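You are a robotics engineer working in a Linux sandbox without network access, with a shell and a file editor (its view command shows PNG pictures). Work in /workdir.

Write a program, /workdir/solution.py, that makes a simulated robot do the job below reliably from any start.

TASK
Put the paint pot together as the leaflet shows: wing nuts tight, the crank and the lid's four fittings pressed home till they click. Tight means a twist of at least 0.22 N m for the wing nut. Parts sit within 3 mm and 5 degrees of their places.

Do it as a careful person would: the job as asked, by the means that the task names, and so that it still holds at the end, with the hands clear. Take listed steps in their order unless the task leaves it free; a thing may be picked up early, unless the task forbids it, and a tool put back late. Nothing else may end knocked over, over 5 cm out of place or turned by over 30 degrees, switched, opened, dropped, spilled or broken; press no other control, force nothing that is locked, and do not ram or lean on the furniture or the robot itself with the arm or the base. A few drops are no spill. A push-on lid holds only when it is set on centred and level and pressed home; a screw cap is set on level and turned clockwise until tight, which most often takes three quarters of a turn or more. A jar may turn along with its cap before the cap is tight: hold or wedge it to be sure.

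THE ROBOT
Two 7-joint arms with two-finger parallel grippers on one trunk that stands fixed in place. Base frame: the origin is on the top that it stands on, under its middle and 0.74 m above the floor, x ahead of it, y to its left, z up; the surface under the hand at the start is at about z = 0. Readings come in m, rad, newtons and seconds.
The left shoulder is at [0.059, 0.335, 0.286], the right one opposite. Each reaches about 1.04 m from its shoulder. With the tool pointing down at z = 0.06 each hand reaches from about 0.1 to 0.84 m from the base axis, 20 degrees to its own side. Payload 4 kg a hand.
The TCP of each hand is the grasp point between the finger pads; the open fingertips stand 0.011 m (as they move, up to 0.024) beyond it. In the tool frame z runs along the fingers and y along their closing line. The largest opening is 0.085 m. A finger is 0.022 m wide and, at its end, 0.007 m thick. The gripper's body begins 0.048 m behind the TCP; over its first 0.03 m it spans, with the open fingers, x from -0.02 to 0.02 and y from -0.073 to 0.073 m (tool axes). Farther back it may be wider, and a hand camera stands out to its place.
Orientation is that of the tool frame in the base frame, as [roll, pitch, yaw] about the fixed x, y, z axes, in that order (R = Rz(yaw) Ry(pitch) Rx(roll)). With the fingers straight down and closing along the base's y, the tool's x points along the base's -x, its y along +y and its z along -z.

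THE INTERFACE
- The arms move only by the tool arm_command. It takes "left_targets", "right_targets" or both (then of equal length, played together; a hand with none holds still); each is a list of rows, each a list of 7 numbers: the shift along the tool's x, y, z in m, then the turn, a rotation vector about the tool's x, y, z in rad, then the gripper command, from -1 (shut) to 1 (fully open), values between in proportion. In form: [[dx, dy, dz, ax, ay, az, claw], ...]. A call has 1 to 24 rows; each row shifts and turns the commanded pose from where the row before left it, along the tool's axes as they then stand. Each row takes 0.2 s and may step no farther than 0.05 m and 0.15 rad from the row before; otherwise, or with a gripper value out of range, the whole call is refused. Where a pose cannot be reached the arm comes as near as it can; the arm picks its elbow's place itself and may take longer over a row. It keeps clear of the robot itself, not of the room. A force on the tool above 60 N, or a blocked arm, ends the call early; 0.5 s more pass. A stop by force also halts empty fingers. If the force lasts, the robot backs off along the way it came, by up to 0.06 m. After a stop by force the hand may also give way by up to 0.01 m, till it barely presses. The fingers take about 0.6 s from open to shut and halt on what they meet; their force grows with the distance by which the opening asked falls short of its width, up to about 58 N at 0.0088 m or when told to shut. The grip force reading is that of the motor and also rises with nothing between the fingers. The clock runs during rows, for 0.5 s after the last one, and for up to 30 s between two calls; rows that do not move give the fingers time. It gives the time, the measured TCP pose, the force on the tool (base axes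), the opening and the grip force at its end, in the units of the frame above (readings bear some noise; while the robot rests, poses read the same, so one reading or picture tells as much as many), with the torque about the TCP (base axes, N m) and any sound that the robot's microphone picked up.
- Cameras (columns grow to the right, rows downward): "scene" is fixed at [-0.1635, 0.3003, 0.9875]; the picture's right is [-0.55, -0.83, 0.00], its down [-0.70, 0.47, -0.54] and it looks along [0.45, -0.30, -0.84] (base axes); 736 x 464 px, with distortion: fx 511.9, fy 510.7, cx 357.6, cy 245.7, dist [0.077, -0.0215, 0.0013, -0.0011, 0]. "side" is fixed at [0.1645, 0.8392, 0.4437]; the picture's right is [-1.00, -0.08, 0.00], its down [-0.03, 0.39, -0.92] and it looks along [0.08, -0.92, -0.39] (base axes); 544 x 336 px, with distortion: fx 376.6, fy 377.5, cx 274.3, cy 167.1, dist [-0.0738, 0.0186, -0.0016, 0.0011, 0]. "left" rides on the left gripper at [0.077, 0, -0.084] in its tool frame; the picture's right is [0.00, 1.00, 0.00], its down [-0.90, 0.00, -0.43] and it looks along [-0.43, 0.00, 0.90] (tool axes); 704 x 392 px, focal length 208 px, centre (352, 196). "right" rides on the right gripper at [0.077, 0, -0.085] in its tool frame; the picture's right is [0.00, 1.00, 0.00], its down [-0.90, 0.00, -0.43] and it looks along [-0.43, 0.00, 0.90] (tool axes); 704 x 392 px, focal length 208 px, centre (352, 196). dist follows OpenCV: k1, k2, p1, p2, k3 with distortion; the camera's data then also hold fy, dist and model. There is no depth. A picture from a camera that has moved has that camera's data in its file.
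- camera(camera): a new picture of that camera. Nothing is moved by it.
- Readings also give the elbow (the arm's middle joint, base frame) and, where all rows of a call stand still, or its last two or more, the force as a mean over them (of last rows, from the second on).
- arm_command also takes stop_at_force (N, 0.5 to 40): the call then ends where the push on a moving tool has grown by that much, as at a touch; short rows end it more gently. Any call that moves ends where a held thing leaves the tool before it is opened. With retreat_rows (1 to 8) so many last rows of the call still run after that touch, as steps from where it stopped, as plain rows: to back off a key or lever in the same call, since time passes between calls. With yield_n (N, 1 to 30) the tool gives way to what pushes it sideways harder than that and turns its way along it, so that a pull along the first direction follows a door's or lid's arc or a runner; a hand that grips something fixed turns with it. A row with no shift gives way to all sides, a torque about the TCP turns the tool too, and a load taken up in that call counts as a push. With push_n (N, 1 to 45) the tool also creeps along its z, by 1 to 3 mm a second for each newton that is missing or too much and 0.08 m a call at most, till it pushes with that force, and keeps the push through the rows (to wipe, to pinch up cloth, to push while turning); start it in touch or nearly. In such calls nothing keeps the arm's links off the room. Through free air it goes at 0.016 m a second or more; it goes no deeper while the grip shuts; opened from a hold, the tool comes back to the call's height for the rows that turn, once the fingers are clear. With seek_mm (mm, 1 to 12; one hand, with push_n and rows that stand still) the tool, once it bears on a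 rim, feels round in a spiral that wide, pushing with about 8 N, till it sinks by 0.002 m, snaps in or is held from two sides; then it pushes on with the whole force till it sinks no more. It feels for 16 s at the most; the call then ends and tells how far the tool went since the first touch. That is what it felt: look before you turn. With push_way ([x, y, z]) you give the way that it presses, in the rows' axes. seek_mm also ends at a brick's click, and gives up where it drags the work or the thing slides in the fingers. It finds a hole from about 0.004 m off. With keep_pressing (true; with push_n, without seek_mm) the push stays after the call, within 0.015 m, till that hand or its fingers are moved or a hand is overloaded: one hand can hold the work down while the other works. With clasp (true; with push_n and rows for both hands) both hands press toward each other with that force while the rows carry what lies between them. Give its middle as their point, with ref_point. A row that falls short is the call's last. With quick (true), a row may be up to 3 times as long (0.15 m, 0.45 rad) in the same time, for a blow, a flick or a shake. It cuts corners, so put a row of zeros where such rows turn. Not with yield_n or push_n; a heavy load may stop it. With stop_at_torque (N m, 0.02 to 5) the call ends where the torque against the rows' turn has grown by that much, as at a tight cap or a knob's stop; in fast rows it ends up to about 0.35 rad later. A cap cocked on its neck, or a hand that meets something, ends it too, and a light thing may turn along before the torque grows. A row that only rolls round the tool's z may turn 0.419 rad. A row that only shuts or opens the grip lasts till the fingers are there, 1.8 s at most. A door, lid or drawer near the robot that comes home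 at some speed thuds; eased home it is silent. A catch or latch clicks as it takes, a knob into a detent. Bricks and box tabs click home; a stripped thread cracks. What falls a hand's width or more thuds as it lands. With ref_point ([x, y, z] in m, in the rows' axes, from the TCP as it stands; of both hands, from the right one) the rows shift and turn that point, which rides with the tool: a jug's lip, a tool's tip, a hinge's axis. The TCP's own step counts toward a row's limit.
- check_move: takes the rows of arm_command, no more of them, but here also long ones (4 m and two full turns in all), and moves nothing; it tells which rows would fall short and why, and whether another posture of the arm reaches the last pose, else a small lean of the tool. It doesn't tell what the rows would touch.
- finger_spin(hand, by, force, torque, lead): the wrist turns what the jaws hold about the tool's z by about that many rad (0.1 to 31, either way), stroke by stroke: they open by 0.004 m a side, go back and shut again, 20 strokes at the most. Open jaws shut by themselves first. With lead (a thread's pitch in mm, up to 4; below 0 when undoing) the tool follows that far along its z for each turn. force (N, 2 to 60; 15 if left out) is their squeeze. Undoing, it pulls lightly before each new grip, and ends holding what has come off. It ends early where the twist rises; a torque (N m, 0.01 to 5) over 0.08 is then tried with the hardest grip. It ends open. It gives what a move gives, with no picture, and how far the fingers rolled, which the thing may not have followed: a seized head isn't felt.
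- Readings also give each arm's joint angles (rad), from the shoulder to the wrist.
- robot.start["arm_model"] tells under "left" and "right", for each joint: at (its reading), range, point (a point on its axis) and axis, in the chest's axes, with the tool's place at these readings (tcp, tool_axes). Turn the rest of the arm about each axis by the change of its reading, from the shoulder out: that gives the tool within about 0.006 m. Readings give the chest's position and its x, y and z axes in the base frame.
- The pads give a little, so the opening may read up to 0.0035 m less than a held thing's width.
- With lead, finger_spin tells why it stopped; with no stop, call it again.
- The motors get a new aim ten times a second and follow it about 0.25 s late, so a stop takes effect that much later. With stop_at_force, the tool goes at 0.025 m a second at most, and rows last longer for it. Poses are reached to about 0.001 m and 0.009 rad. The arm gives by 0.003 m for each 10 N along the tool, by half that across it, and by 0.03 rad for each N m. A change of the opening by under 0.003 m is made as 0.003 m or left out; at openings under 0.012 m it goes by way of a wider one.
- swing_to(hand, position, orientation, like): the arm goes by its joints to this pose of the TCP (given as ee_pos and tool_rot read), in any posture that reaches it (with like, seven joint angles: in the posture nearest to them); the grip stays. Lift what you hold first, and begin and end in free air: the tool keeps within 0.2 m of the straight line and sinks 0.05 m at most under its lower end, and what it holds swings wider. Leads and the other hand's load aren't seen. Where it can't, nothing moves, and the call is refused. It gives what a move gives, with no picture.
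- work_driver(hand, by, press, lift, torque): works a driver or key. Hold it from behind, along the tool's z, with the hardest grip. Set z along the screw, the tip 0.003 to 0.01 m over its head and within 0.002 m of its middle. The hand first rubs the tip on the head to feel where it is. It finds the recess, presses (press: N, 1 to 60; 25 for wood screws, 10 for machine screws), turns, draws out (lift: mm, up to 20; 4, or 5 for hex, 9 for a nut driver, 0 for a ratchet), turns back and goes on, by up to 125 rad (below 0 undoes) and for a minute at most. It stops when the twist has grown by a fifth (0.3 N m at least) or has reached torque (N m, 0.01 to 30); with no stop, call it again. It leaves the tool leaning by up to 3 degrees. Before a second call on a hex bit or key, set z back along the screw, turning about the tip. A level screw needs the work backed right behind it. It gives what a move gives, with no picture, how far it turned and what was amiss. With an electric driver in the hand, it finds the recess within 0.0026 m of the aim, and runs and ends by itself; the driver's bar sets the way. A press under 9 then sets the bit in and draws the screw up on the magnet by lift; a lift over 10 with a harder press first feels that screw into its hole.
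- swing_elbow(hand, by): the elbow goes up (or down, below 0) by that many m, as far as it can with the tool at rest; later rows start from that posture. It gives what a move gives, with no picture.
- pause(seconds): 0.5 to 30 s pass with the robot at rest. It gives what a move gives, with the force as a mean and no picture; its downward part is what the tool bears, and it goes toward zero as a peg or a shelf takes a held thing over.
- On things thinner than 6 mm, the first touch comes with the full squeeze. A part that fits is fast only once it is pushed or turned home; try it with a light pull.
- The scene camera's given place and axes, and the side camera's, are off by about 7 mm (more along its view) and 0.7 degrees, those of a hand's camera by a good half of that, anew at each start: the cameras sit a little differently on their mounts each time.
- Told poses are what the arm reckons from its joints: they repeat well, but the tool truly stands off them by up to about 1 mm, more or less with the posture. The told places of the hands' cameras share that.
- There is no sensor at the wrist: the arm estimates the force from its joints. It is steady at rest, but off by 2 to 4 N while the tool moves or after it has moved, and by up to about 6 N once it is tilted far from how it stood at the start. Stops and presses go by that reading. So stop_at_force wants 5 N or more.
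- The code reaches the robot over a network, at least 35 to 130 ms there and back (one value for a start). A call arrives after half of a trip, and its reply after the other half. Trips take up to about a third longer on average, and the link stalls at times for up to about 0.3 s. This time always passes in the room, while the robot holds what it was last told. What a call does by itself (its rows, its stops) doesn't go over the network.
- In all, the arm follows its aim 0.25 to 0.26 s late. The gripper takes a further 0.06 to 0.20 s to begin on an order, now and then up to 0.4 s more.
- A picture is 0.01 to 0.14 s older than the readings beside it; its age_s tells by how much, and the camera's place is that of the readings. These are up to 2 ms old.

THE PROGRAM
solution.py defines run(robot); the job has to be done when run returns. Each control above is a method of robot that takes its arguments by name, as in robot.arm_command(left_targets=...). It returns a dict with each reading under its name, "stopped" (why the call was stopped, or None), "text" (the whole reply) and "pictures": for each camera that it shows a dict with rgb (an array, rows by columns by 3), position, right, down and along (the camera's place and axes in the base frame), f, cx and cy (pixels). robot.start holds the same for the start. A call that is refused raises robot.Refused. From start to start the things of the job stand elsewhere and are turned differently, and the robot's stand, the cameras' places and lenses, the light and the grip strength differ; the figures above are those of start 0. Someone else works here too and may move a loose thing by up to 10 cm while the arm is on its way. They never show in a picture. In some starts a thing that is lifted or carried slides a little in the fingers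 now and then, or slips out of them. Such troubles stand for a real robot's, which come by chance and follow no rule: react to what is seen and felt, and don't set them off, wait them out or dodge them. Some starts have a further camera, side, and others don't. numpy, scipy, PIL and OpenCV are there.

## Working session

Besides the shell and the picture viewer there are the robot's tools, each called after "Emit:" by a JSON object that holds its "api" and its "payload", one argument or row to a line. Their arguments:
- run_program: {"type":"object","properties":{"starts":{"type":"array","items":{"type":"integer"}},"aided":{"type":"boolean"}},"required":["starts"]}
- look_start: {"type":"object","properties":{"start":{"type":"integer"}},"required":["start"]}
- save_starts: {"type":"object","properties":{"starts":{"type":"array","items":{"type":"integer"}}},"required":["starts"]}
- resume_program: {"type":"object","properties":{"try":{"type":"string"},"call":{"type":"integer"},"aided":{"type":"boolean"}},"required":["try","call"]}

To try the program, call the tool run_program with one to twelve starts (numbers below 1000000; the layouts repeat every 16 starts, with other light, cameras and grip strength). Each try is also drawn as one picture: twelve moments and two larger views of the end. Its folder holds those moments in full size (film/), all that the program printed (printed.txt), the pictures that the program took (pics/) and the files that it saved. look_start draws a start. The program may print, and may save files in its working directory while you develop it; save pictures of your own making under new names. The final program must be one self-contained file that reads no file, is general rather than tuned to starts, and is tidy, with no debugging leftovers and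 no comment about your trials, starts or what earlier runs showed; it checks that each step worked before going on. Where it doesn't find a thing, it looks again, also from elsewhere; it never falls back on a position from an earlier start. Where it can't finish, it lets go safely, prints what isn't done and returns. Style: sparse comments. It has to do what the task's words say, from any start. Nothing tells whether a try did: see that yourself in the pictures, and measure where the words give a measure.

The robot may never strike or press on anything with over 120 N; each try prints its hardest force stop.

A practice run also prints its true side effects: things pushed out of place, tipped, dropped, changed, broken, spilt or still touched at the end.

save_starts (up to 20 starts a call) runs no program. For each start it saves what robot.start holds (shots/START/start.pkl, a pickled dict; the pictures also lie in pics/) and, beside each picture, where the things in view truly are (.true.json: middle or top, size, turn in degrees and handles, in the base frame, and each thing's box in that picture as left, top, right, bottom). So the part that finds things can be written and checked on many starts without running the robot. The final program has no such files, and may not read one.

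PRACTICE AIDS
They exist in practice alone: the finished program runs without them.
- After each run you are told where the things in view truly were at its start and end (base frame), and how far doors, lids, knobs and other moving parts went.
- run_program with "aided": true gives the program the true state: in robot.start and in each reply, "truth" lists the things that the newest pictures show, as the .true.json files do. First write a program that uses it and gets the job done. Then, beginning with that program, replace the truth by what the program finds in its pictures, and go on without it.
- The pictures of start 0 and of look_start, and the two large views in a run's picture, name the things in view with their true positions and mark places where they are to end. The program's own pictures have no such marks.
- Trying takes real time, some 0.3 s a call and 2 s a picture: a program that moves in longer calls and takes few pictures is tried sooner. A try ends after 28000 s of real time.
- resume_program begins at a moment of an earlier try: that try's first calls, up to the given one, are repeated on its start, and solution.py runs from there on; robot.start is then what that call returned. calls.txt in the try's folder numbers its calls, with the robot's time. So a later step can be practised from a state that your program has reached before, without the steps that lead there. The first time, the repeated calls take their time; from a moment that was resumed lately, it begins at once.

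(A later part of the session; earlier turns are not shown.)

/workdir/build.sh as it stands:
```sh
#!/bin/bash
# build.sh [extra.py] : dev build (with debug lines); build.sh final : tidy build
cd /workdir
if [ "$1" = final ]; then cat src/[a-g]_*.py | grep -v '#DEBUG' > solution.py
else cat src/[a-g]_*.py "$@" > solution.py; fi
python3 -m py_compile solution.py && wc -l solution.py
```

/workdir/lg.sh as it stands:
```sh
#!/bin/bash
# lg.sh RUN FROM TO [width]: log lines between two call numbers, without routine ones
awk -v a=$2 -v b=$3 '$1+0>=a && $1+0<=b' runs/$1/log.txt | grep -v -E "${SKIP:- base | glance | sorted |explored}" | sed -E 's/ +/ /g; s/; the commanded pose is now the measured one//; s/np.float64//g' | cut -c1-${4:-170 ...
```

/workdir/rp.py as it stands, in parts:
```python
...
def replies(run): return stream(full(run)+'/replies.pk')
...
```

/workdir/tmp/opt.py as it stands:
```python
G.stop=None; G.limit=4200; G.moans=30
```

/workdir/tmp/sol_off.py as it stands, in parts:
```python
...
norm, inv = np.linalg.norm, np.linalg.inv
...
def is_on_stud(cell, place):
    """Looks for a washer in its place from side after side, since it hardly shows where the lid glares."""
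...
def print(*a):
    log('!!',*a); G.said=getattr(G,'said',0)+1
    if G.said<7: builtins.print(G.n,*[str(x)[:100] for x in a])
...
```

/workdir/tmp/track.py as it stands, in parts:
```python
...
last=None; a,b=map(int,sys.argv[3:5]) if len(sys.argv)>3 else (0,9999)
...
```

Emit:
{"api": "run_program", "payload": {
  "starts": [50,62,51,53,57,59,64,65,68,70,72,77],
  "aided": true
}}

```text
start 50: the program ran to its end; ended at 1948 s after 919 calls; force stops 0; side effects: none; picture: runs/035_start50/film.png
truly, at the start (base frame, m): pot liner middle [0.4, -0.223, 0.061], turned -173.0 degrees; paint stirrer middle [0.232, -0.175, 0.089], turned -78.0 degrees; lid gasket middle [0.3, -0.375, 0.025], turned -90.0 degrees; pot lid middle [0.43, 0.185, 0.04], turned -90.0 degrees; nylon washer middle [0.245, 0.105, 0.023], turned -90.0 degrees; nylon washer middle [0.245, 0.16, 0.023], turned -90.0 degrees; nylon washer middle [0.245, 0.215, 0.023], turned -90.0 degrees; wing nut middle [0.17, -0.073, 0.008], turned 102.0 degrees; wing nut middle [0.236, -0.06, 0.02], turned -168.0 degrees; wing nut middle [0.266, 0.258, 0.02], turned -92.0 degrees; pressure gauge middle [0.245, 0.416, 0.032], turned 112.0 degrees; relief valve middle [0.492, 0.408, 0.02], turned 12.0 degrees; air coupler middle [0.281, 0.083, 0.021], turned 135.0 degrees; pickup tube middle [0.455, -0.385, 0.072], turned -90.0 degrees; stirrer crank middle [0.208, 0.262, 0.019], turned 35.0 degrees; paint pot middle [0.37, -0.045, 0.078], turned -90.0 degrees
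truly, at the end (base frame, m): pot liner middle [0.37, -0.045, 0.069], turned -138.0 degrees; paint stirrer middle [0.37, -0.044, 0.101], turned -80.0 degrees; lid gasket middle [0.37, -0.045, 0.115], turned 30.0 degrees; pot lid middle [0.369, -0.044, 0.136], turned -90.0 degrees; nylon washer middle [0.294, -0.044, 0.126], turned -62.0 degrees; nylon washer middle [0.413, 0.018, 0.126], turned -60.0 degrees; nylon washer middle [0.413, -0.106, 0.126], turned -164.0 degrees; wing nut middle [0.294, -0.044, 0.138], turned -46.0 degrees; wing nut middle [0.414, 0.017, 0.138], turned -166.0 degrees; wing nut middle [0.413, -0.107, 0.138], turned 169.0 degrees; pressure gauge middle [0.415, -0.044, 0.142], turned -89.0 degrees; relief valve middle [0.333, -0.019, 0.141], turned -17.0 degrees; air coupler middle [0.346, -0.083, 0.143], turned -19.0 degrees; pickup tube middle [0.368, 0.0, 0.104], turned -84.0 degrees; stirrer crank middle [0.369, -0.061, 0.188], turned -91.0 degrees
steps done 16 t 1947.9 cpu 184

start 62: the program ran to its end; ended at 2575 s after 1233 calls; force stops 0; side effects: none; picture: runs/035_start62/film.png
truly, at the start (base frame, m): pot liner middle [0.415, -0.315, 0.061], turned 109.0 degrees; paint stirrer middle [0.287, -0.277, 0.089], turned -172.0 degrees; lid gasket middle [0.25, -0.425, 0.025], turned -90.0 degrees; pot lid middle [0.38, 0.135, 0.04], turned -90.0 degrees; nylon washer middle [0.195, 0.055, 0.023], turned -90.0 degrees; nylon washer middle [0.195, 0.11, 0.023], turned -90.0 degrees; nylon washer middle [0.195, 0.165, 0.023], turned -90.0 degrees; wing nut middle [0.101, -0.051, 0.008], turned 104.0 degrees; wing nut middle [0.166, 0.345, 0.02], turned -56.0 degrees; wing nut middle [0.198,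 -0.077, 0.02], turned -79.0 degrees; pressure gauge middle [0.425, 0.404, 0.014], turned 9.0 degrees; relief valve middle [0.184, 0.289, 0.02], turned -107.0 degrees; air coupler middle [0.413, 0.325, 0.021], turned -114.0 degrees; pickup tube middle [0.405, -0.435, 0.072], turned -90.0 degrees; stirrer crank middle [0.358, 0.333, 0.021], turned -152.0 degrees; paint pot middle [0.32, -0.095, 0.078], turned -90.0 degrees
truly, at the end (base frame, m): pot liner middle [0.321, -0.096, 0.069], turned -83.0 degrees; paint stirrer middle [0.321, -0.096, 0.101], turned -166.0 degrees; pot lid middle [0.321, -0.095, 0.136], turned -90.0 degrees; nylon washer middle [0.245, -0.095, 0.126], turned -72.0 degrees; nylon washer middle [0.364, -0.158, 0.126], turned -61.0 degrees; nylon washer middle [0.364, -0.032, 0.126], turned -118.0 degrees; wing nut middle [0.364, -0.033, 0.138], turned 48.0 degrees; wing nut middle [0.364, -0.157, 0.138], turned -148.0 degrees; wing nut middle [0.244, -0.096, 0.138], turned -38.0 degrees; pressure gauge middle [0.367, -0.095, 0.142], turned -90.0 degrees; relief valve middle [0.285, -0.071, 0.141], turned 21.0 degrees; air coupler middle [0.298, -0.135, 0.143], turned 123.0 degrees; pickup tube middle [0.32, -0.051, 0.104], turned -88.0 degrees; stirrer crank middle [0.32, -0.113, 0.188], turned -90.0 degrees
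405 nut 2: the fingers missed the nut 2
489 nut 3: the nut 3 has twisted in the fingers
768 coupler: the coupler wouldn't go in
787 coupler: the coupler slipped out of the fingers
852 coupler: the coupler isn't seen well in the fingers
865 coupler: the coupler isn't seen well in the fingers
steps done 16 t 2574.8 cpu 272

start 51: the program ran to its end; ended at 3250 s after 1465 calls; force stops 0; side effects: none; picture: runs/035_start51/film.png
truly, at the start (base frame, m): pot liner middle [0.351, -0.322, 0.061], turned -5.0 degrees; paint stirrer middle [0.161, -0.118, 0.089], turned 73.0 degrees; lid gasket middle [0.25, -0.475, 0.025], turned -90.0 degrees; pot lid middle [0.38, 0.085, 0.04], turned -90.0 degrees; nylon washer middle [0.195, 0.005, 0.023], turned -90.0 degrees; nylon washer middle [0.195, 0.06, 0.023], turned -90.0 degrees; nylon washer middle [0.195, 0.115, 0.023], turned -90.0 degrees; wing nut middle [0.133, -0.227, 0.007], turned -121.0 degrees; wing nut middle [0.295, 0.316, 0.02], turned -19.0 degrees; wing nut middle [0.11, -0.039, 0.008], turned -29.0 degrees; pressure gauge middle [0.195, 0.246, 0.032], turned -66.0 degrees; relief valve middle [0.266, 0.024, 0.02], turned -114.0 degrees; air coupler middle [0.41, 0.298, 0.021], turned -168.0 degrees; pickup tube middle [0.405, -0.485, 0.072], turned -90.0 degrees; stirrer crank middle [0.449, 0.21, 0.021], turned -149.0 degrees; leaflet middle [0.602, -0.145, 0.145], turned -90.0 degrees
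truly, at the end (base frame, m): pot liner middle [0.331, -0.192, 0.069], turned -4.0 degrees; paint stirrer middle [0.33, -0.192, 0.101], turned 23.0 degrees; lid gasket middle [0.33, -0.193, 0.115], turned -57.0 degrees; pot lid middle [0.33, -0.193, 0.136], turned -91.0 degrees; nylon washer middle [0.255, -0.193, 0.126], turned -58.0 degrees; nylon washer middle [0.374, -0.131, 0.126], turned -113.0 degrees; nylon washer middle [0.373, -0.255, 0.126], turned -109.0 degrees; wing nut middle [0.374, -0.131, 0.138], turned -47.0 degrees; wing nut middle [0.373, -0.255, 0.138], turned 166.0 degrees; wing nut middle [0.254, -0.193, 0.138], turned 13.0 degrees; pressure gauge middle [0.376, -0.194, 0.142], turned -90.0 degrees; relief valve middle [0.294, -0.168, 0.141], turned -3.0 degrees; air coupler middle [0.307, -0.233, 0.143], turned -167.0 degrees; pickup tube middle [0.329, -0.149, 0.104], turned -55.0 degrees; stirrer crank middle [0.458, 0.162, 0.021], turned -148.0 degrees
183 gasket: the pot isn't where it was
195 gasket: the pot isn't where it was
207 gasket: the pot isn't where it was
877 tube: the fingers missed the tube
893 tube: the right arm was halted: stopped in row 1 (right hand): the force on the tool changed by as m
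894 the tube has twisted in the fingers
steps done 15 t 3249.5 cpu 520

start 53: the program ran to its end; ended at 2115 s after 978 calls; force stops 0; side effects: none; picture: runs/035_start53/film.png
truly, at the start (base frame, m): pot liner middle [0.405, -0.345, 0.061], turned -90.0 degrees; paint stirrer middle [0.226, -0.348, 0.089], turned -151.0 degrees; lid gasket middle [0.25, -0.475, 0.025], turned -90.0 degrees; pot lid middle [0.38, 0.085, 0.04], turned -90.0 degrees; nylon washer middle [0.195, 0.005, 0.023], turned -90.0 degrees; nylon washer middle [0.195, 0.06, 0.023], turned -90.0 degrees; nylon washer middle [0.195, 0.115, 0.023], turned -90.0 degrees; wing nut middle [0.2, 0.155, 0.02], turned -178.0 degrees; wing nut middle [0.226, 0.316, 0.02], turned -74.0 degrees; wing nut middle [0.183, -0.137, 0.02], turned 171.0 degrees; pressure gauge middle [0.168, 0.24, 0.032], turned 75.0 degrees; relief valve middle [0.339, 0.324, 0.02], turned -159.0 degrees; air coupler middle [0.268, 0.267, 0.021], turned 79.0 degrees; pickup tube middle [0.405, -0.485, 0.072], turned -90.0 degrees; stirrer crank middle [0.409, 0.318, 0.021], turned -46.0 degrees; leaflet middle [0.602, -0.145, 0.145], turned -90.0 degrees
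truly, at the end (base frame, m): pot liner middle [0.321, -0.145, 0.069], turned -158.0 degrees; paint stirrer middle [0.321, -0.146, 0.101], turned -50.0 degrees; lid gasket middle [0.321, -0.145, 0.115], turned -73.0 degrees; pot lid middle [0.321, -0.146, 0.136], turned -90.0 degrees; nylon washer middle [0.245, -0.146, 0.126], turned -105.0 degrees; nylon washer middle [0.363, -0.083, 0.126], turned -115.0 degrees; nylon washer middle [0.365, -0.207, 0.126], turned -101.0 degrees; wing nut middle [0.244, -0.145, 0.138], turned -32.0 degrees; wing nut middle [0.364, -0.207, 0.138], turned -164.0 degrees; wing nut middle [0.364, -0.083, 0.138], turned -10.0 degrees; pressure gauge middle [0.367, -0.145, 0.142], turned -90.0 degrees; relief valve middle [0.284, -0.121, 0.141], turned 169.0 degrees; air coupler middle [0.298, -0.186, 0.143], turned 25.0 degrees; pickup tube middle [0.319, -0.102, 0.104], turned -42.0 degrees; stirrer crank middle [0.32, -0.163, 0.188], turned -91.0 degrees
steps done 16 t 2115.0 cpu 176

start 57: the program ran to its end; ended at 2232 s after 1045 calls; force stops 0; side effects: none; picture: runs/035_start57/film.png
truly, at the start (base frame, m): pot liner middle [0.376, -0.267, 0.061], turned -13.0 degrees; paint stirrer middle [0.037, -0.143, 0.017], turned 85.0 degrees; lid gasket middle [0.25, -0.425, 0.025], turned -90.0 degrees; pot lid middle [0.38, 0.135, 0.04], turned -90.0 degrees; nylon washer middle [0.195, 0.055, 0.023], turned -90.0 degrees; nylon washer middle [0.195, 0.11, 0.023], turned -90.0 degrees; nylon washer middle [0.195, 0.165, 0.023], turned -90.0 degrees; wing nut middle [0.144, 0.041, 0.011], turned 120.0 degrees; wing nut middle [0.238, 0.215, 0.02], turned -174.0 degrees; wing nut middle [0.1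, 0.128, 0.008], turned 140.0 degrees; pressure gauge middle [0.188, 0.335, 0.032], turned 161.0 degrees; relief valve middle [0.259, 0.089, 0.02], turned 180.0 degrees; air coupler middle [0.181, 0.252, 0.021], turned -150.0 degrees; pickup tube middle [0.405, -0.435, 0.072], turned -90.0 degrees; stirrer crank middle [0.36, 0.394, 0.015], turned -61.0 degrees; leaflet middle [0.602, -0.095, 0.145], turned -90.0 degrees
truly, at the end (base frame, m): pot liner middle [0.321, -0.095, 0.069], turned 50.0 degrees; paint stirrer middle [0.32, -0.095, 0.101], turned -67.0 degrees; lid gasket middle [0.321, -0.094, 0.115], turned -72.0 degrees; pot lid middle [0.32, -0.095, 0.136], turned -89.0 degrees; nylon washer middle [0.244, -0.095, 0.126], turned -45.0 degrees; nylon washer middle [0.363, -0.032, 0.126], turned -100.0 degrees; nylon washer middle [0.364, -0.156, 0.126], turned -87.0 degrees; wing nut middle [0.363, -0.032, 0.138], turned 17.0 degrees; wing nut middle [0.364, -0.157, 0.138], turned -27.0 degrees; wing nut middle [0.244, -0.095, 0.138], turned -1.0 degrees; pressure gauge middle [0.366, -0.094, 0.142], turned -88.0 degrees; relief valve middle [0.283, -0.071, 0.141], turned 147.0 degrees; air coupler middle [0.298, -0.135, 0.143], turned -50.0 degrees; pickup tube middle [0.318, -0.051, 0.104], turned -75.0 degrees; stirrer crank middle [0.32, -0.112, 0.188], turned -90.0 degrees
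129 stirrer: no free way for the left arm
137 stirrer: the stirrer sat badly in the fingers
steps done 16 t 2231.5 cpu 207

start 59: the program ran to its end; ended at 2087 s after 999 calls; force stops 0; side effects: none; picture: runs/035_start59/film.png
truly, at the start (base frame, m): pot liner middle [0.466, -0.36, 0.061], turned -54.0 degrees; paint stirrer middle [0.247, -0.327, 0.089], turned -155.0 degrees; lid gasket middle [0.3, -0.475, 0.025], turned -90.0 degrees; pot lid middle [0.43, 0.085, 0.04], turned -90.0 degrees; nylon washer middle [0.245, 0.005, 0.023], turned -90.0 degrees; nylon washer middle [0.245, 0.06, 0.023], turned -90.0 degrees; nylon washer middle [0.245, 0.115, 0.023], turned -90.0 degrees; wing nut middle [0.224, -0.12, 0.02], turned 26.0 degrees; wing nut middle [0.162, -0.195, 0.008], turned 157.0 degrees; wing nut middle [0.436, 0.326, 0.02], turned -88.0 degrees; pressure gauge middle [0.235, 0.181, 0.032], turned 100.0 degrees; relief valve middle [0.219, 0.228, 0.02], turned -125.0 degrees; air coupler middle [0.289, 0.196, 0.021], turned 78.0 degrees; pickup tube middle [0.455, -0.485, 0.072], turned -90.0 degrees; stirrer crank middle [0.301, 0.008, 0.021], turned -74.0 degrees; paint pot middle [0.37, -0.145, 0.078], turned -90.0 degrees
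truly, at the end (base frame, m): pot liner middle [0.371, -0.145, 0.069], turned -54.0 degrees; paint stirrer middle [0.37, -0.145, 0.101], turned -90.0 degrees; lid gasket middle [0.37, -0.144, 0.115], turned -72.0 degrees; pot lid middle [0.369, -0.144, 0.136], turned -90.0 degrees; nylon washer middle [0.294, -0.144, 0.126], turned -115.0 degrees; nylon washer middle [0.413, -0.082, 0.126], turned -43.0 degrees; nylon washer middle [0.413, -0.206, 0.126], turned -98.0 degrees; wing nut middle [0.414, -0.207, 0.138], turned 3.0 degrees; wing nut middle [0.414, -0.083, 0.138], turned -147.0 degrees; wing nut middle [0.294, -0.145, 0.138], turned 17.0 degrees; pressure gauge middle [0.415, -0.144, 0.142], turned -91.0 degrees; relief valve middle [0.333, -0.119, 0.141], turned -149.0 degrees; air coupler middle [0.346, -0.184, 0.143], turned -78.0 degrees; pickup tube middle [0.368, -0.1, 0.104], turned -5.0 degrees; stirrer crank middle [0.37, -0.162, 0.188], turned -88.0 degrees
104 stirrer: the stirrer slipped out of the fingers
791 valve: the valve isn't where it was
steps done 16 t 2086.8 cpu 187

start 64: the program ran to its end; ended at 2276 s after 1097 calls; force stops 0; side effects: none; picture: runs/035_start64/film.png
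truly, at the start (base frame, m): pot liner middle [0.455, -0.345, 0.061], turned -90.0 degrees; paint stirrer middle [0.161, -0.068, 0.077], turned -130.0 degrees; lid gasket middle [0.3, -0.475, 0.025], turned -90.0 degrees; pot lid middle [0.43, 0.085, 0.04], turned -90.0 degrees; nylon washer middle [0.245, 0.005, 0.023], turned -90.0 degrees; nylon washer middle [0.245, 0.06, 0.023], turned -90.0 degrees; nylon washer middle [0.245, 0.115, 0.023], turned -90.0 degrees; wing nut middle [0.292, -0.316, 0.02], turned -177.0 degrees; wing nut middle [0.161, -0.249, 0.008], turned -161.0 degrees; wing nut middle [0.168, 0.13, 0.008], turned -146.0 degrees; pressure gauge middle [0.183, 0.186, 0.02], turned -109.0 degrees; relief valve middle [0.227, 0.278, 0.02], turned 128.0 degrees; air coupler middle [0.365, 0.355, 0.009], turned 57.0 degrees; pickup tube middle [0.455, -0.485, 0.072], turned -90.0 degrees; stirrer crank middle [0.485, 0.308, 0.021], turned 110.0 degrees; paint pot middle [0.37, -0.145, 0.078], turned -90.0 degrees
truly, at the end (base frame, m): pot liner middle [0.371, -0.144, 0.069], turned -85.0 degrees; pot lid middle [0.37, -0.144, 0.136], turned -90.0 degrees; nylon washer middle [0.413, -0.082, 0.126], turned -64.0 degrees; nylon washer middle [0.414, -0.207, 0.126], turned 178.0 degrees; nylon washer middle [0.295, -0.144, 0.126], turned -144.0 degrees; wing nut middle [0.414, -0.207, 0.138], turned -72.0 degrees; wing nut middle [0.294, -0.144, 0.138], turned -50.0 degrees; wing nut middle [0.414, -0.082, 0.138], turned -171.0 degrees; pressure gauge middle [0.416, -0.144, 0.142], turned -90.0 degrees; relief valve middle [0.334, -0.119, 0.141], turned 119.0 degrees; air coupler middle [0.347, -0.184, 0.143], turned 36.0 degrees; pickup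 tube middle [0.369, -0.1, 0.104], turned -41.0 degrees; stirrer crank middle [0.371, -0.162, 0.188], turned -90.0 degrees
306 washer 3: the washer 3 slipped out of the fingers
374 washer 3: the washer 3 has turned in the fingers
384 washer 3: the washer 3 sat badly in the fingers
506 nut 2: the fingers missed the nut 2
753 tube: the tube slipped out of the fingers
steps done 16 t 2275.8 cpu 205

start 65: the program ran to its end; ended at 2250 s after 1063 calls; force stops 0; side effects: none; picture: runs/035_start65/film.png
truly, at the start (base frame, m): pot liner middle [0.472, -0.363, 0.061], turned 71.0 degrees; paint stirrer middle [0.495, -0.576, 0.089], turned 143.0 degrees; lid gasket middle [0.3, -0.475, 0.025], turned -90.0 degrees; pot lid middle [0.43, 0.085, 0.04], turned -90.0 degrees; nylon washer middle [0.245, 0.005, 0.023], turned -90.0 degrees; nylon washer middle [0.245, 0.06, 0.023], turned -90.0 degrees; nylon washer middle [0.245, 0.115, 0.023], turned -90.0 degrees; wing nut middle [0.232, -0.181, 0.02], turned -147.0 degrees; wing nut middle [0.231, 0.299, 0.02], turned -67.0 degrees; wing nut middle [0.183, 0.187, 0.008], turned -56.0 degrees; pressure gauge middle [0.423, 0.301, 0.032], turned -148.0 degrees; relief valve middle [0.425, 0.202, 0.02], turned -45.0 degrees; air coupler middle [0.327, 0.29, 0.021], turned 150.0 degrees; pickup tube middle [0.455, -0.485, 0.072], turned -90.0 degrees; stirrer crank middle [0.294, 0.239, 0.021], turned 103.0 degrees; paint pot middle [0.37, -0.145, 0.078], turned -90.0 degrees
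truly, at the end (base frame, m): pot liner middle [0.371, -0.144, 0.069], turned 67.0 degrees; paint stirrer middle [0.371, -0.145, 0.101], turned 158.0 degrees; lid gasket middle [0.371, -0.145, 0.115], turned -60.0 degrees; pot lid middle [0.371, -0.144, 0.136], turned -91.0 degrees; nylon washer middle [0.414, -0.207, 0.126], turned 110.0 degrees; nylon washer middle [0.415, -0.083, 0.126], turned -122.0 degrees; nylon washer middle [0.294, -0.144, 0.126], turned -63.0 degrees; wing nut middle [0.413, -0.207, 0.138], turned -58.0 degrees; wing nut middle [0.414, -0.083, 0.138], turned -53.0 degrees; wing nut middle [0.294, -0.144, 0.138], turned 15.0 degrees; pressure gauge middle [0.417, -0.145, 0.142], turned -90.0 degrees; relief valve middle [0.334, -0.119, 0.141], turned -177.0 degrees; air coupler middle [0.347, -0.184, 0.143], turned 148.0 degrees; pickup tube middle [0.37, -0.1, 0.104], turned -6.0 degrees; stirrer crank middle [0.371, -0.162, 0.188], turned -91.0 degrees
754 coupler: the coupler wouldn't go in
steps done 16 t 2250.4 cpu 240

start 68: the program ran to its end; ended at 2563 s after 1185 calls; force stops 0; side effects: none; picture: runs/035_start68/film.png
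truly, at the start (base frame, m): pot liner middle [0.455, -0.345, 0.061], turned -90.0 degrees; paint stirrer middle [0.161, -0.027, 0.077], turned -67.0 degrees; lid gasket middle [0.3, -0.475, 0.025], turned -90.0 degrees; pot lid middle [0.43, 0.085, 0.04], turned -90.0 degrees; nylon washer middle [0.245, 0.005, 0.023], turned -90.0 degrees; nylon washer middle [0.245, 0.06, 0.023], turned -90.0 degrees; nylon washer middle [0.245, 0.115, 0.023], turned -90.0 degrees; wing nut middle [0.399, 0.284, 0.02], turned -8.0 degrees; wing nut middle [0.191, 0.056, 0.01], turned -176.0 degrees; wing nut middle [0.243, -0.199, 0.02], turned -31.0 degrees; pressure gauge middle [0.232, 0.229, 0.032], turned 146.0 degrees; relief valve middle [0.503, 0.288, 0.02], turned -115.0 degrees; air coupler middle [0.202, 0.177, 0.021], turned -166.0 degrees; pickup tube middle [0.455, -0.485, 0.072], turned -90.0 degrees; stirrer crank middle [0.292, 0.316, 0.021], turned -118.0 degrees; paint pot middle [0.37, -0.145, 0.078], turned -90.0 degrees
truly, at the end (base frame, m): pot liner middle [0.371, -0.145, 0.069], turned -76.0 degrees; paint stirrer middle [0.371, -0.144, 0.101], turned -109.0 degrees; lid gasket middle [0.371, -0.146, 0.115], turned -77.0 degrees; pot lid middle [0.371, -0.145, 0.136], turned -90.0 degrees; nylon washer middle [0.414, -0.083, 0.126], turned -48.0 degrees; nylon washer middle [0.415, -0.207, 0.126], turned -16.0 degrees; nylon washer middle [0.295, -0.145, 0.126], turned -66.0 degrees; wing nut middle [0.294, -0.145, 0.138], turned -60.0 degrees; wing nut middle [0.414, -0.083, 0.138], turned 30.0 degrees; wing nut middle [0.414, -0.207, 0.138], turned 166.0 degrees; pressure gauge middle [0.417, -0.145, 0.142], turned -90.0 degrees; relief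 valve middle [0.335, -0.12, 0.141], turned 169.0 degrees; air coupler middle [0.348, -0.185, 0.143], turned 74.0 degrees; pickup tube middle [0.37, -0.101, 0.104], turned -29.0 degrees; stirrer crank middle [0.371, -0.161, 0.188], turned -90.0 degrees
109 stirrer: the stirrer slipped out of the fingers
199 stirrer: the stirrer wasn't found
355 lid: the lid slipped out of the fingers
609 nut 2: the nut 2 has twisted in the fingers
steps done 16 t 2563.0 cpu 329

start 70: the program ran to its end; ended at 2231 s after 1042 calls; force stops 0; side effects: none; picture: runs/035_start70/film.png
truly, at the start (base frame, m): pot liner middle [0.381, -0.266, 0.061], turned 100.0 degrees; paint stirrer middle [0.219, -0.094, 0.089], turned 94.0 degrees; lid gasket middle [0.3, -0.425, 0.025], turned -90.0 degrees; pot lid middle [0.43, 0.135, 0.04], turned -90.0 degrees; nylon washer middle [0.245, 0.055, 0.023], turned -90.0 degrees; nylon washer middle [0.245, 0.11, 0.023], turned -90.0 degrees; nylon washer middle [0.245, 0.165, 0.023], turned -90.0 degrees; wing nut middle [0.289, 0.35, 0.02], turned 41.0 degrees; wing nut middle [0.388, 0.332, 0.02], turned 25.0 degrees; wing nut middle [0.304, 0.285, 0.02], turned -160.0 degrees; pressure gauge middle [0.146, 0.108, 0.02], turned 67.0 degrees; relief valve middle [0.445, 0.261, 0.02], turned 70.0 degrees; air coupler middle [0.484, 0.379, 0.021], turned 147.0 degrees; pickup tube middle [0.455, -0.435, 0.072], turned -90.0 degrees; stirrer crank middle [0.233, 0.228, 0.021], turned -38.0 degrees; paint pot middle [0.37, -0.095, 0.078], turned -90.0 degrees
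truly, at the end (base frame, m): pot liner middle [0.37, -0.095, 0.069], turned 107.0 degrees; paint stirrer middle [0.37, -0.095, 0.101], turned 55.0 degrees; lid gasket middle [0.37, -0.095, 0.115], turned -77.0 degrees; pot lid middle [0.37, -0.095, 0.136], turned -89.0 degrees; nylon washer middle [0.414, -0.157, 0.126], turned -128.0 degrees; nylon washer middle [0.294, -0.096, 0.126], turned -120.0 degrees; wing nut middle [0.413, -0.033, 0.138], turned -45.0 degrees; wing nut middle [0.294, -0.095, 0.138], turned -30.0 degrees; wing nut middle [0.414, -0.157, 0.138], turned -43.0 degrees; pressure gauge middle [0.416, -0.094, 0.142], turned -90.0 degrees; relief valve middle [0.333, -0.071, 0.141], turned 148.0 degrees; air coupler middle [0.347, -0.135, 0.143], turned -169.0 degrees; pickup tube middle [0.368, -0.051, 0.104], turned -119.0 degrees; stirrer crank middle [0.371, -0.112, 0.188], turned -88.0 degrees
911 crank: the crank slipped out of the fingers
953 crank: the crank slipped out of the fingers
steps done 16 t 2231.3 cpu 200

start 72: the program ran to its end; ended at 2680 s after 1291 calls; force stops 0; side effects: none; picture: runs/035_start72/film.png
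truly, at the start (base frame, m): pot liner middle [0.463, -0.256, 0.061], turned -175.0 degrees; paint stirrer middle [0.215, -0.301, 0.089], turned -21.0 degrees; lid gasket middle [0.3, -0.425, 0.025], turned -90.0 degrees; pot lid middle [0.43, 0.135, 0.04], turned -90.0 degrees; nylon washer middle [0.245, 0.055, 0.023], turned -90.0 degrees; nylon washer middle [0.245, 0.11, 0.023], turned -90.0 degrees; nylon washer middle [0.245, 0.165, 0.023], turned -90.0 degrees; wing nut middle [0.226, 0.229, 0.02], turned 120.0 degrees; wing nut middle [0.505, -0.105, 0.02], turned -64.0 degrees; wing nut middle [0.176, 0.137, 0.008], turned -18.0 degrees; pressure gauge middle [0.446, 0.365, 0.032], turned 88.0 degrees; relief valve middle [0.302, 0.034, 0.02], turned 16.0 degrees; air coupler middle [0.503, 0.355, 0.021], turned -39.0 degrees; pickup tube middle [0.455, -0.435, 0.072], turned -90.0 degrees; stirrer crank middle [0.303, 0.228, 0.021], turned 50.0 degrees; paint pot middle [0.37, -0.095, 0.078], turned -90.0 degrees
truly, at the end (base frame, m): pot liner middle [0.37, -0.095, 0.069], turned -176.0 degrees; paint stirrer middle [0.371, -0.096, 0.101], turned 29.0 degrees; lid gasket middle [0.371, -0.096, 0.115], turned -75.0 degrees; pot lid middle [0.37, -0.096, 0.136], turned -91.0 degrees; nylon washer middle [0.415, -0.035, 0.126], turned -68.0 degrees; nylon washer middle [0.294, -0.095, 0.126], turned -48.0 degrees; nylon washer middle [0.413, -0.159, 0.126], turned 178.0 degrees; wing nut middle [0.413, -0.159, 0.138], turned 162.0 degrees; wing nut middle [0.415, -0.034, 0.138], turned 132.0 degrees; wing nut middle [0.294, -0.095, 0.138], turned 12.0 degrees; pressure gauge middle [0.416, -0.097, 0.142], turned -91.0 degrees; relief valve middle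 [0.334, -0.071, 0.141], turned 162.0 degrees; air coupler middle [0.347, -0.136, 0.143], turned 96.0 degrees; pickup tube middle [0.37, -0.052, 0.104], turned 10.0 degrees; stirrer crank middle [0.371, -0.113, 0.188], turned -90.0 degrees
328 washer 3: the washer 3 sat badly in the fingers
356 washer 3: the washer 3 slipped out of the fingers
431 washer 3: the washer 3 has twisted in the fingers
460 nut 1: the fingers missed the nut 1
526 nut 1: the nut 1 slipped out of the fingers
1138 gauge: no view of the place
steps done 16 t 2679.6 cpu 253

start 77: the program ran to its end; ended at 2349 s after 1120 calls; force stops 0; side effects: none; picture: runs/035_start77/film.png
truly, at the start (base frame, m): pot liner middle [0.458, -0.266, 0.061], turned -119.0 degrees; paint stirrer middle [0.221, -0.042, 0.089], turned -63.0 degrees; lid gasket middle [0.3, -0.375, 0.025], turned -90.0 degrees; pot lid middle [0.43, 0.185, 0.04], turned -90.0 degrees; nylon washer middle [0.245, 0.105, 0.023], turned -90.0 degrees; nylon washer middle [0.245, 0.16, 0.023], turned -90.0 degrees; nylon washer middle [0.245, 0.215, 0.023], turned -90.0 degrees; wing nut middle [0.333, -0.186, 0.02], turned 81.0 degrees; wing nut middle [0.242, 0.057, 0.02], turned -6.0 degrees; wing nut middle [0.159, 0.219, 0.008], turned -100.0 degrees; pressure gauge middle [0.183, 0.144, 0.02], turned 9.0 degrees; relief valve middle [0.253, 0.41, 0.02], turned 121.0 degrees; air coupler middle [0.441, 0.425, 0.021], turned 30.0 degrees; pickup tube middle [0.455, -0.385, 0.072], turned -90.0 degrees; stirrer crank middle [0.158, 0.061, 0.009], turned -129.0 degrees; paint pot middle [0.37, -0.045, 0.078], turned -90.0 degrees
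truly, at the end (base frame, m): pot liner middle [0.37, -0.045, 0.069], turned -95.0 degrees; paint stirrer middle [0.37, -0.045, 0.101], turned -67.0 degrees; lid gasket middle [0.37, -0.045, 0.115], turned -43.0 degrees; pot lid middle [0.369, -0.044, 0.136], turned -90.0 degrees; nylon washer middle [0.293, -0.044, 0.126], turned -43.0 degrees; nylon washer middle [0.413, 0.017, 0.126], turned -97.0 degrees; nylon washer middle [0.413, -0.107, 0.126], turned -122.0 degrees; wing nut middle [0.414, 0.017, 0.138], turned 54.0 degrees; wing nut middle [0.413, -0.108, 0.138], turned -164.0 degrees; wing nut middle [0.294, -0.044, 0.138], turned -46.0 degrees; pressure gauge middle [0.415, -0.045, 0.142], turned -90.0 degrees; relief valve middle [0.333, -0.019, 0.141], turned 149.0 degrees; air coupler middle [0.346, -0.084, 0.143], turned 146.0 degrees; pickup tube middle [0.368, 0.0, 0.104], turned -53.0 degrees; stirrer crank middle [0.37, -0.062, 0.188], turned -89.0 degrees
186 lid: the lid slipped out of the fingers
315 washer 2: the pot isn't where it was
328 washer 2: the pot isn't where it was
341 washer 2: the pot isn't where it was
1029 crank: the fingers missed the crank
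steps done 16 t 2348.8 cpu 233
```

```bash
cd /workdir
for d in runs/035_start{51,62,72,77,68}; do echo -n "${d##*start}: "; grep -E '!!|LIMIT' $d/log.txt | awk '{n=$1; $1=$2=$3=$4=""; printf "%s%s |", n, $0}' | sed -E 's/ +/ /g; s/ the fingers/ f/g' | cut -c1-2600; echo; done
```

```text
51: 183 gasket: the pot isn't where it was |195 gasket: the pot isn't where it was |207 gasket: the pot isn't where it was |877 tube: f missed the tube |893 tube: the right arm was halted: stopped in row 1 (right hand): the force on the tool changed by as much as was asked; the commanded pose now lies on the row's line, as far along as the tool got |894 the tube has twisted in f |897 tube: the tube slipped out of f |1049 coupler: f missed the coupler |1251 crank: f met something on their way to the crank |1266 crank: f met something on their way to the crank |1281 crank: f met something on their way to the crank |1296 crank: f met something on their way to the crank |1309 crank: f met something on their way to the crank |1323 crank: f met something on their way to the crank |1337 crank: f met something on their way to the crank |1352 crank: f met something on their way to the crank |1365 crank: f met something on their way to the crank |1380 crank: f met something on their way to the crank |1394 crank: f met something on their way to the crank |1410 crank: f met something on their way to the crank |1423 crank: f met something on their way to the crank |1436 crank: f met something on their way to the crank |1449 crank: f met something on their way to the crank |1464 crank: f met something on their way to the crank |1464 Gave up: the crank isn't in its place. Not done: crank. |

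62: 405 nut 2: f missed the nut 2 |489 nut 3: the nut 3 has twisted in f |768 coupler: the coupler wouldn't go in |787 coupler: the coupler slipped out of f |852 coupler: the coupler isn't seen well in f |865 coupler: the coupler isn't seen well in f |878 coupler: the coupler isn't seen well in f |994 valve: the valve slipped out of f |1165 crank: the crank slipped out of f |

72: 328 washer 3: the washer 3 sat badly in f |356 washer 3: the washer 3 slipped out of f |431 washer 3: the washer 3 has twisted in f |460 nut 1: f missed the nut 1 |526 nut 1: the nut 1 slipped out of f |1138 gauge: no view of the place |

77: 186 lid: the lid slipped out of f |315 washer 2: the pot isn't where it was |328 washer 2: the pot isn't where it was |341 washer 2: the pot isn't where it was |1029 crank: f missed the crank |

68: 109 stirrer: the stirrer slipped out of f |199 stirrer: the stirrer wasn't found |355 lid: the lid slipped out of f |609 nut 2: the nut 2 has twisted in f |
```

```bash
cd /workdir; SKIP='glance|sorted' ./lg.sh 035_start51 860 1010 230 | head -90
```

```text
 866 2149 319 confirm tube [0.38 0.123 0.022] 0.69 [[0.79, 0.82], [0.6, 0.9]] err [-27. 618.8 -49.6] tilt 91/0
 866 2149 319 holds tube aside 244.4 high -19.1 lean 91.7
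 866 2149 332 detour [ 4.4 3.7 3.2 6.1 6.5 50. ]
 866 2149 335 pick tube right cost 6.2 tilts [16. 12.] open 34 touch True
 870 2176 335 hover tube [0.381 0.124 0.022] 0.79 0.85 err [-26.2 619.5 -49.6] tilt 91/0
 875 2182 335 gripped tube gap 8.0 of 18.0
 877 2185 335 !! tube: the fingers missed the tube
 877 2185 335 == CHECK tube 1
 883 2193 336 confirm tube [0.381 0.124 0.019] 0.77 [[0.68, 0.89], [0.7, 0.89]] err [-26.3 619.8 -52.6] tilt 87/0
 883 2193 336 holds tube aside 245.6 high -26.6 lean 87.4
 883 2193 345 pick tube right cost 1.3 tilts [0. 0.] open 67 touch True
 886 2207 345 hover tube [0.38 0.123 0.019] 0.78 0.85 err [-26.8 618.5 -52.6] tilt 87/0
 891 2214 345 gripped tube gap 28.4 of 51.2
 893 2217 345 !! tube: the right arm was halted: stopped in row 1 (right hand): the force on the tool changed by as much as was asked; the commanded pose now lies on the row's line, as far along as the tool got
 894 2218 345 !! the tube has twisted in the fingers
 894 2218 345 == CHECK tube 2
 895 2220 345 >> swing_to [] stopped (right hand): the held thing left the tool
 897 2223 345 !! tube: the tube slipped out of the fingers
 897 2223 345 == CHECK tube 3
 903 2231 347 relocate lid [ 0.32 -0.157 0.136] 0.15 1.02 err [-10.2 36.2 0. ] tilt 0/0
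 903 2231 347 relocate lid [ 0.33 -0.193 0.136] 0.77 -0.52 err [ 0.1 0.2 -0.1] tilt 0/0
 903 2231 347 relocate lid [ 0.297 -0.184 0.136] 0.26 41.94 err [-32.6 8.6 0.1] tilt 0/0
 903 2231 347 relocate lid [ 0.316 -0.206 0.136] 0.26 -24.73 err [-13.6 -12.6 -0. ] tilt 0/0
 903 2231 347 base lid [ 0.33 -0.193 0.136] 0.74 err [ 0.1 0.2 -0.1] tilt 0/0
 920 2258 352 confirm tube [ 0.372 -0.2 0.139] 0.24 [[0.19, 0.89], [0.29, 0.87]] err [-43.9 334.1 67.5] tilt 99/2
 968 2369 386 confirm tube [ 0.416 -0.535 0.072] 0.67 [[0.65, 0.77], [0.66, 0.85]] err [-0.1 -0.6 0. ] tilt 0/2
 968 2369 386 holds tube aside 395.6 high -31.8 lean 0.0
 968 2369 386 pick tube right cost 1.2 tilts [0. 0.] open 34 touch False
 972 2377 386 hover tube [ 0.416 -0.534 0.072] 0.62 0.79 err [-0.3 -0.4 0. ] tilt 0/2
 976 2382 386 gripped tube gap 18.0 of 18.0
 986 2399 388 base lid [ 0.33 -0.193 0.136] 0.78 err [-0.4 0.1 -0.1] tilt 0/0
 986 2399 388 held tube [ 0.329 -0.148 0.224] 0.65 [[0.68, 0.59], [0.62, 0.65]] slid [0.3 0.7 0.8 0.3 0.2 0. ] err [0. 0.1 0.3] tilt 1/2
 990 2403 389 base lid [ 0.329 -0.193 0.136] 0.78 err [-0.5 -0. -0.1] tilt 0/0
 990 2403 389 held tube [ 0.328 -0.148 0.198] 0.67 [[0.7, 0.55], [0.65, 0.66]] slid [-0.6 0.7 -0.3 0.2 0. 0. ] err [-0.2 0.9 0.1] tilt 0/1
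 992 2410 389 lowered tube above 2.5 [-0.1 0.8 2.8] True
 998 2414 389 base lid [ 0.329 -0.193 0.136] 0.78 err [-0.5 0.3 0. ] tilt 0/0
 998 2414 389 sits tube [ 0.329 -0.149 0.104] 0.48 err [-0.3 0.2 -0.8] tilt 0/0
 998 2414 389 holds tube aside 0.4 high 0.3 lean 0.1
 998 2414 389 == CHECK press_home tube 0
1004 2425 389 press touch tube above 0.8 [-3.2 -1.1 2.7]
1008 2428 389 >> arm_command ['heard: snap'] 
1008 2428 389 pressed tube True 0.01 above -0.5 [-4.9 -1.4 17.4]
1010 2430 389 == CHECK coupler 0
```

```bash
cd /workdir; cat tmp/track.py; python3 - <<'E'
import sys; sys.path.insert(0,'/workdir')
from rp import *
R=replies('035_start51'); last={}
for n,name,k,r in R:
    if isinstance(r,dict):
        for t in r.get('truth') or []:
            if t['name'] in('nylon washer','wing nut'): continue
            c=np.array(t['centre'])
            if n<260 and (t['name'] not in last or np.linalg.norm(c-last[t['name']])>0.02) and (t['name'] not in ('pot liner','paint stirrer','lid gasket') or n<90):
                print(n,name,t['name'],c,t['yaw']); last[t['name']]=c
E
```

```text
"""track.py RUN NAME [FROM TO]: changes of a thing's true place"""
import sys; sys.path.insert(0,'/workdir')
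from rp import *
last=None; a,b=map(int,sys.argv[3:5]) if len(sys.argv)>3 else (0,9999)
for n,name,k,r in replies(sys.argv[1]):
    if isinstance(r,dict) and a<=n<=b:
        T=sorted((t['centre'],t['yaw'],t['tilt']) for t in r.get('truth') or [] if t['name']==sys.argv[2])
        if T and T!=last: print(n,name,T); last=T
0 start pot liner [ 0.351 -0.322  0.061] -5.0
0 start paint stirrer [ 0.161 -0.118  0.089] 73.0
0 start lid gasket [ 0.25  -0.475  0.025] -90.0
0 start pot lid [0.38  0.085 0.04 ] -90.0
0 start pressure gauge [0.195 0.246 0.032] -66.0
0 start relief valve [0.266 0.024 0.02 ] -114.0
0 start air coupler [0.41  0.298 0.021] -168.0
0 start pickup tube [ 0.405 -0.485  0.072] -90.0
0 start stirrer crank [0.449 0.21  0.021] -149.0
0 start leaflet [ 0.602 -0.145  0.145] -90.0
4 swing_to paint pot [ 0.32  -0.145  0.078] -90.0
28 swing_to pot board [ 0.43  -0.145  0.036] -90.0
78 arm_command pot liner [ 0.351 -0.322  0.146] -5.0
79 swing_to pot liner [ 0.351 -0.323  0.246] -5.0
80 swing_to pot liner [ 0.32  -0.144  0.231] -5.0
81 swing_to pot liner [ 0.32  -0.145  0.191] -5.0
149 swing_to pressure gauge [0.216 0.255 0.026] 126.0
```

```bash
cd /workdir; SKIP='glance|sorted' ./lg.sh 035_start51 60 250 200 | head -90
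```

```text
 69 235 97 confirm liner [ 0.35 -0.322 0.061] 0.73 [[0.7, 0.65], [0.76, 0.65]] err [-0.6 0.3 -0.5] tilt 0/0
 69 235 97 holds liner aside 179.5 high -7.8 lean 0.3
 69 235 97 pick liner right cost 2.4 tilts [0. 0.] open 20 touch False
 73 252 97 hover liner [ 0.35 -0.322 0.061] 0.75 0.61 err [-0.7 0.2 -0.3] tilt 0/0
 77 257 97 gripped liner gap 4.0 of 4.0
 89 280 103 base pot [ 0.32 -0.145 0.078] 0.86 err [-0.4 0.3 0.2] tilt 0/0
 89 280 103 held liner [ 0.32 -0.144 0.192] 0.53 [[0.44, 0.37], [0.59, 0.46]] slid [ 0.5 0.8 0.6 -0.1 -0.1 -0. ] err [-0.1 0.7 0.7] tilt 0/1
 93 287 107 base pot [ 0.32 -0.144 0.078] 0.84 err [-0.4 0.5 0.2] tilt 0/0
 93 287 107 held liner [ 0.319 -0.145 0.166] 0.52 [[0.42, 0.49], [0.62, 0.46]] slid [-0.1 0.2 -0.2 -0. -0.2 -0. ] err [0.3 0.2 0.8] tilt 0/1
 95 296 107 lowered liner above 4.5 [0. 0.1 2.7] True
 101 300 107 base pot [ 0.32 -0.145 0.078] 0.76 err [-0.3 0. 0.4] tilt 0/0
 101 300 107 sits liner [ 0.32 -0.144 0.07 ] 0.62 err [-0.2 -0.3 0.8] tilt 0/0
 101 300 107 holds liner aside 0.7 high 0.9 lean 0.3
 101 300 107 == CHECK stirrer 0
 112 321 112 confirm stirrer [ 0.161 -0.118 0.089] 0.75 [[0.75, 0.96], [0.75, 0.96]] err [-0.2 0.3 0. ] tilt 0/0
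 112 321 112 holds stirrer aside 161.3 high -12.4 lean 0.1
 112 321 112 pick stirrer right cost 1.9 tilts [0. 0.] open 24 touch False
 116 331 112 hover stirrer [ 0.161 -0.118 0.089] 0.81 0.96 err [-0.4 0.3 0. ] tilt 0/0
 120 336 112 gripped stirrer gap 8.0 of 8.0
 130 353 113 base pot [ 0.319 -0.145 0.078] 0.78 err [-0.9 0.2 0.3] tilt 0/0
 130 353 113 held stirrer [ 0.319 -0.144 0.226] 0.63 [[0.66, 0.79], [0.61, 0.88]] slid [-0.8 0.1 2.1 -0.1 -0.1 0. ] err [-1.1 0.5 2.2] tilt 0/0
 134 357 115 base pot [ 0.319 -0.145 0.078] 0.75 err [-0.7 0.4 0.3] tilt 0/0
 134 357 115 held stirrer [ 0.32 -0.144 0.2 ] 0.61 [[0.66, 0.86], [0.57, 0.9]] slid [ 0.1 -0.2 -0.1 -0.2 0.1 0. ] err [-0.5 0.9 1.7] tilt 0/0
 136 364 115 lowered stirrer above 1.3 [-1.8 2.6 3. ] True
 142 369 115 base pot [ 0.319 -0.145 0.078] 0.76 err [-0.7 0.4 0.4] tilt 0/0
 142 369 115 sits stirrer [ 0.319 -0.144 0.101] 0.67 err [-0.7 0.9 0.2] tilt 0/0
 142 369 115 holds stirrer aside 0.3 high -0.2 lean 0.1
 142 369 115 == CHECK gasket 0
 151 385 117 confirm gasket [ 0.249 -0.485 0.019] 0.47 [[0.39, 0.94], [0.55, 0.94]] err [-1.9 1.1 -5.6] tilt 3/0
 151 385 118 confirm gasket [ 0.249 -0.485 0.019] 0.47 [[0.39, 0.94], [0.55, 0.94]] err [-1.9 1.1 -5.6] tilt 3/0
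 166 414 121 confirm gasket [ 0.252 -0.486 0.025] 0.72 [[0.75, 1.0], [0.69, 1.0]] err [0.7 0.1 0. ] tilt 0/0
 166 414 122 holds gasket aside 347.7 high -92.2 lean 0.3
 166 414 124 pick gasket right cost 2.9 tilts [0. 0.] open 28 touch False
 169 422 124 hover gasket [ 0.251 -0.486 0.025] 0.73 0.94 err [-0.4 -0.3 0.4] tilt 0/0
 173 427 124 gripped gasket gap 10.4 of 12.0
 183 446 130 base pot [ 0.32 -0.147 0.078] 0.25 err [-1.5 9.9 -0. ] tilt 0/0
 183 446 130 !! gasket: the pot isn't where it was
 184 452 130 == CHECK gasket 1
 195 469 132 base pot [ 0.32 -0.147 0.078] 0.26 err [-1.4 10.1 0. ] tilt 0/0
 195 469 132 !! gasket: the pot isn't where it was
 196 472 132 == CHECK gasket 2
 207 487 136 base pot [ 0.32 -0.147 0.078] 0.26 err [-1.3 10. 0. ] tilt 0/0
 207 487 136 !! gasket: the pot isn't where it was
 214 507 137 lowered gasket above 5.1 [-2.5 2.7 3. ] True
 218 511 137 == CHECK gasket 3
 225 520 139 turn studs 0 max 0.66 median 0.15
 225 520 139 relocate pot [ 0.321 -0.156 0.079] 0.78 0.04 err [-0.5 0.8 0.9] tilt 1/0
 225 520 139 turn studs 30 max 0.60 median 0.14
 225 520 139 relocate pot [ 0.321 -0.156 0.079] 0.76 0.04 err [-0.4 0.7 0.9] tilt 1/0
 225 520 140 turn studs 29 max 0.42 median 0.23
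 225 520 140 relocate pot [ 0.318 -0.027 0.078] 0.25 43.54 err [ -3. 129.9 -0. ] tilt 0/0
 225 520 141 turn studs -42 max 0.27 median 0.19
 225 520 141 relocate pot [ 0.334 -0.028 0.078] 0.22 -10.46 err [ 12.7 129.3 0. ] tilt 0/0
 225 520 141 base pot [ 0.321 -0.156 0.079] 0.75 err [-0.4 0.8 0.7] tilt 0/0
 232 533 143 confirm gasket [ 0.25 -0.488 0.025] 0.75 [[0.77, 1.0], [0.74, 1.0]] err [0.2 0.2 0. ] tilt 0/0
 232 533 143 holds gasket aside 339.1 high -90.0 lean 0.4
 232 533 147 pick gasket right cost 2.9 tilts [0. 0.] open 28 touch False
 235 542 148 hover gasket [ 0.25 -0.488 0.025] 0.75 0.94 err [-0.3 0.3 0.3] tilt 0/0
 239 547 148 gripped gasket gap 10.0 of 12.0
 249 567 151 base pot [ 0.32 -0.156 0.078] 0.85 err [-0.9 0.6 0.4] tilt 0/0
 249 567 151 held gasket [ 0.32 -0.157 0.206] 0.64 [[0.66, 0.84], [0.62, 0.73]] slid [-0.5 -0.4 0.1 0.3 0.2 0. ] err [-0.7 0.2 0.7] tilt 0/1
```

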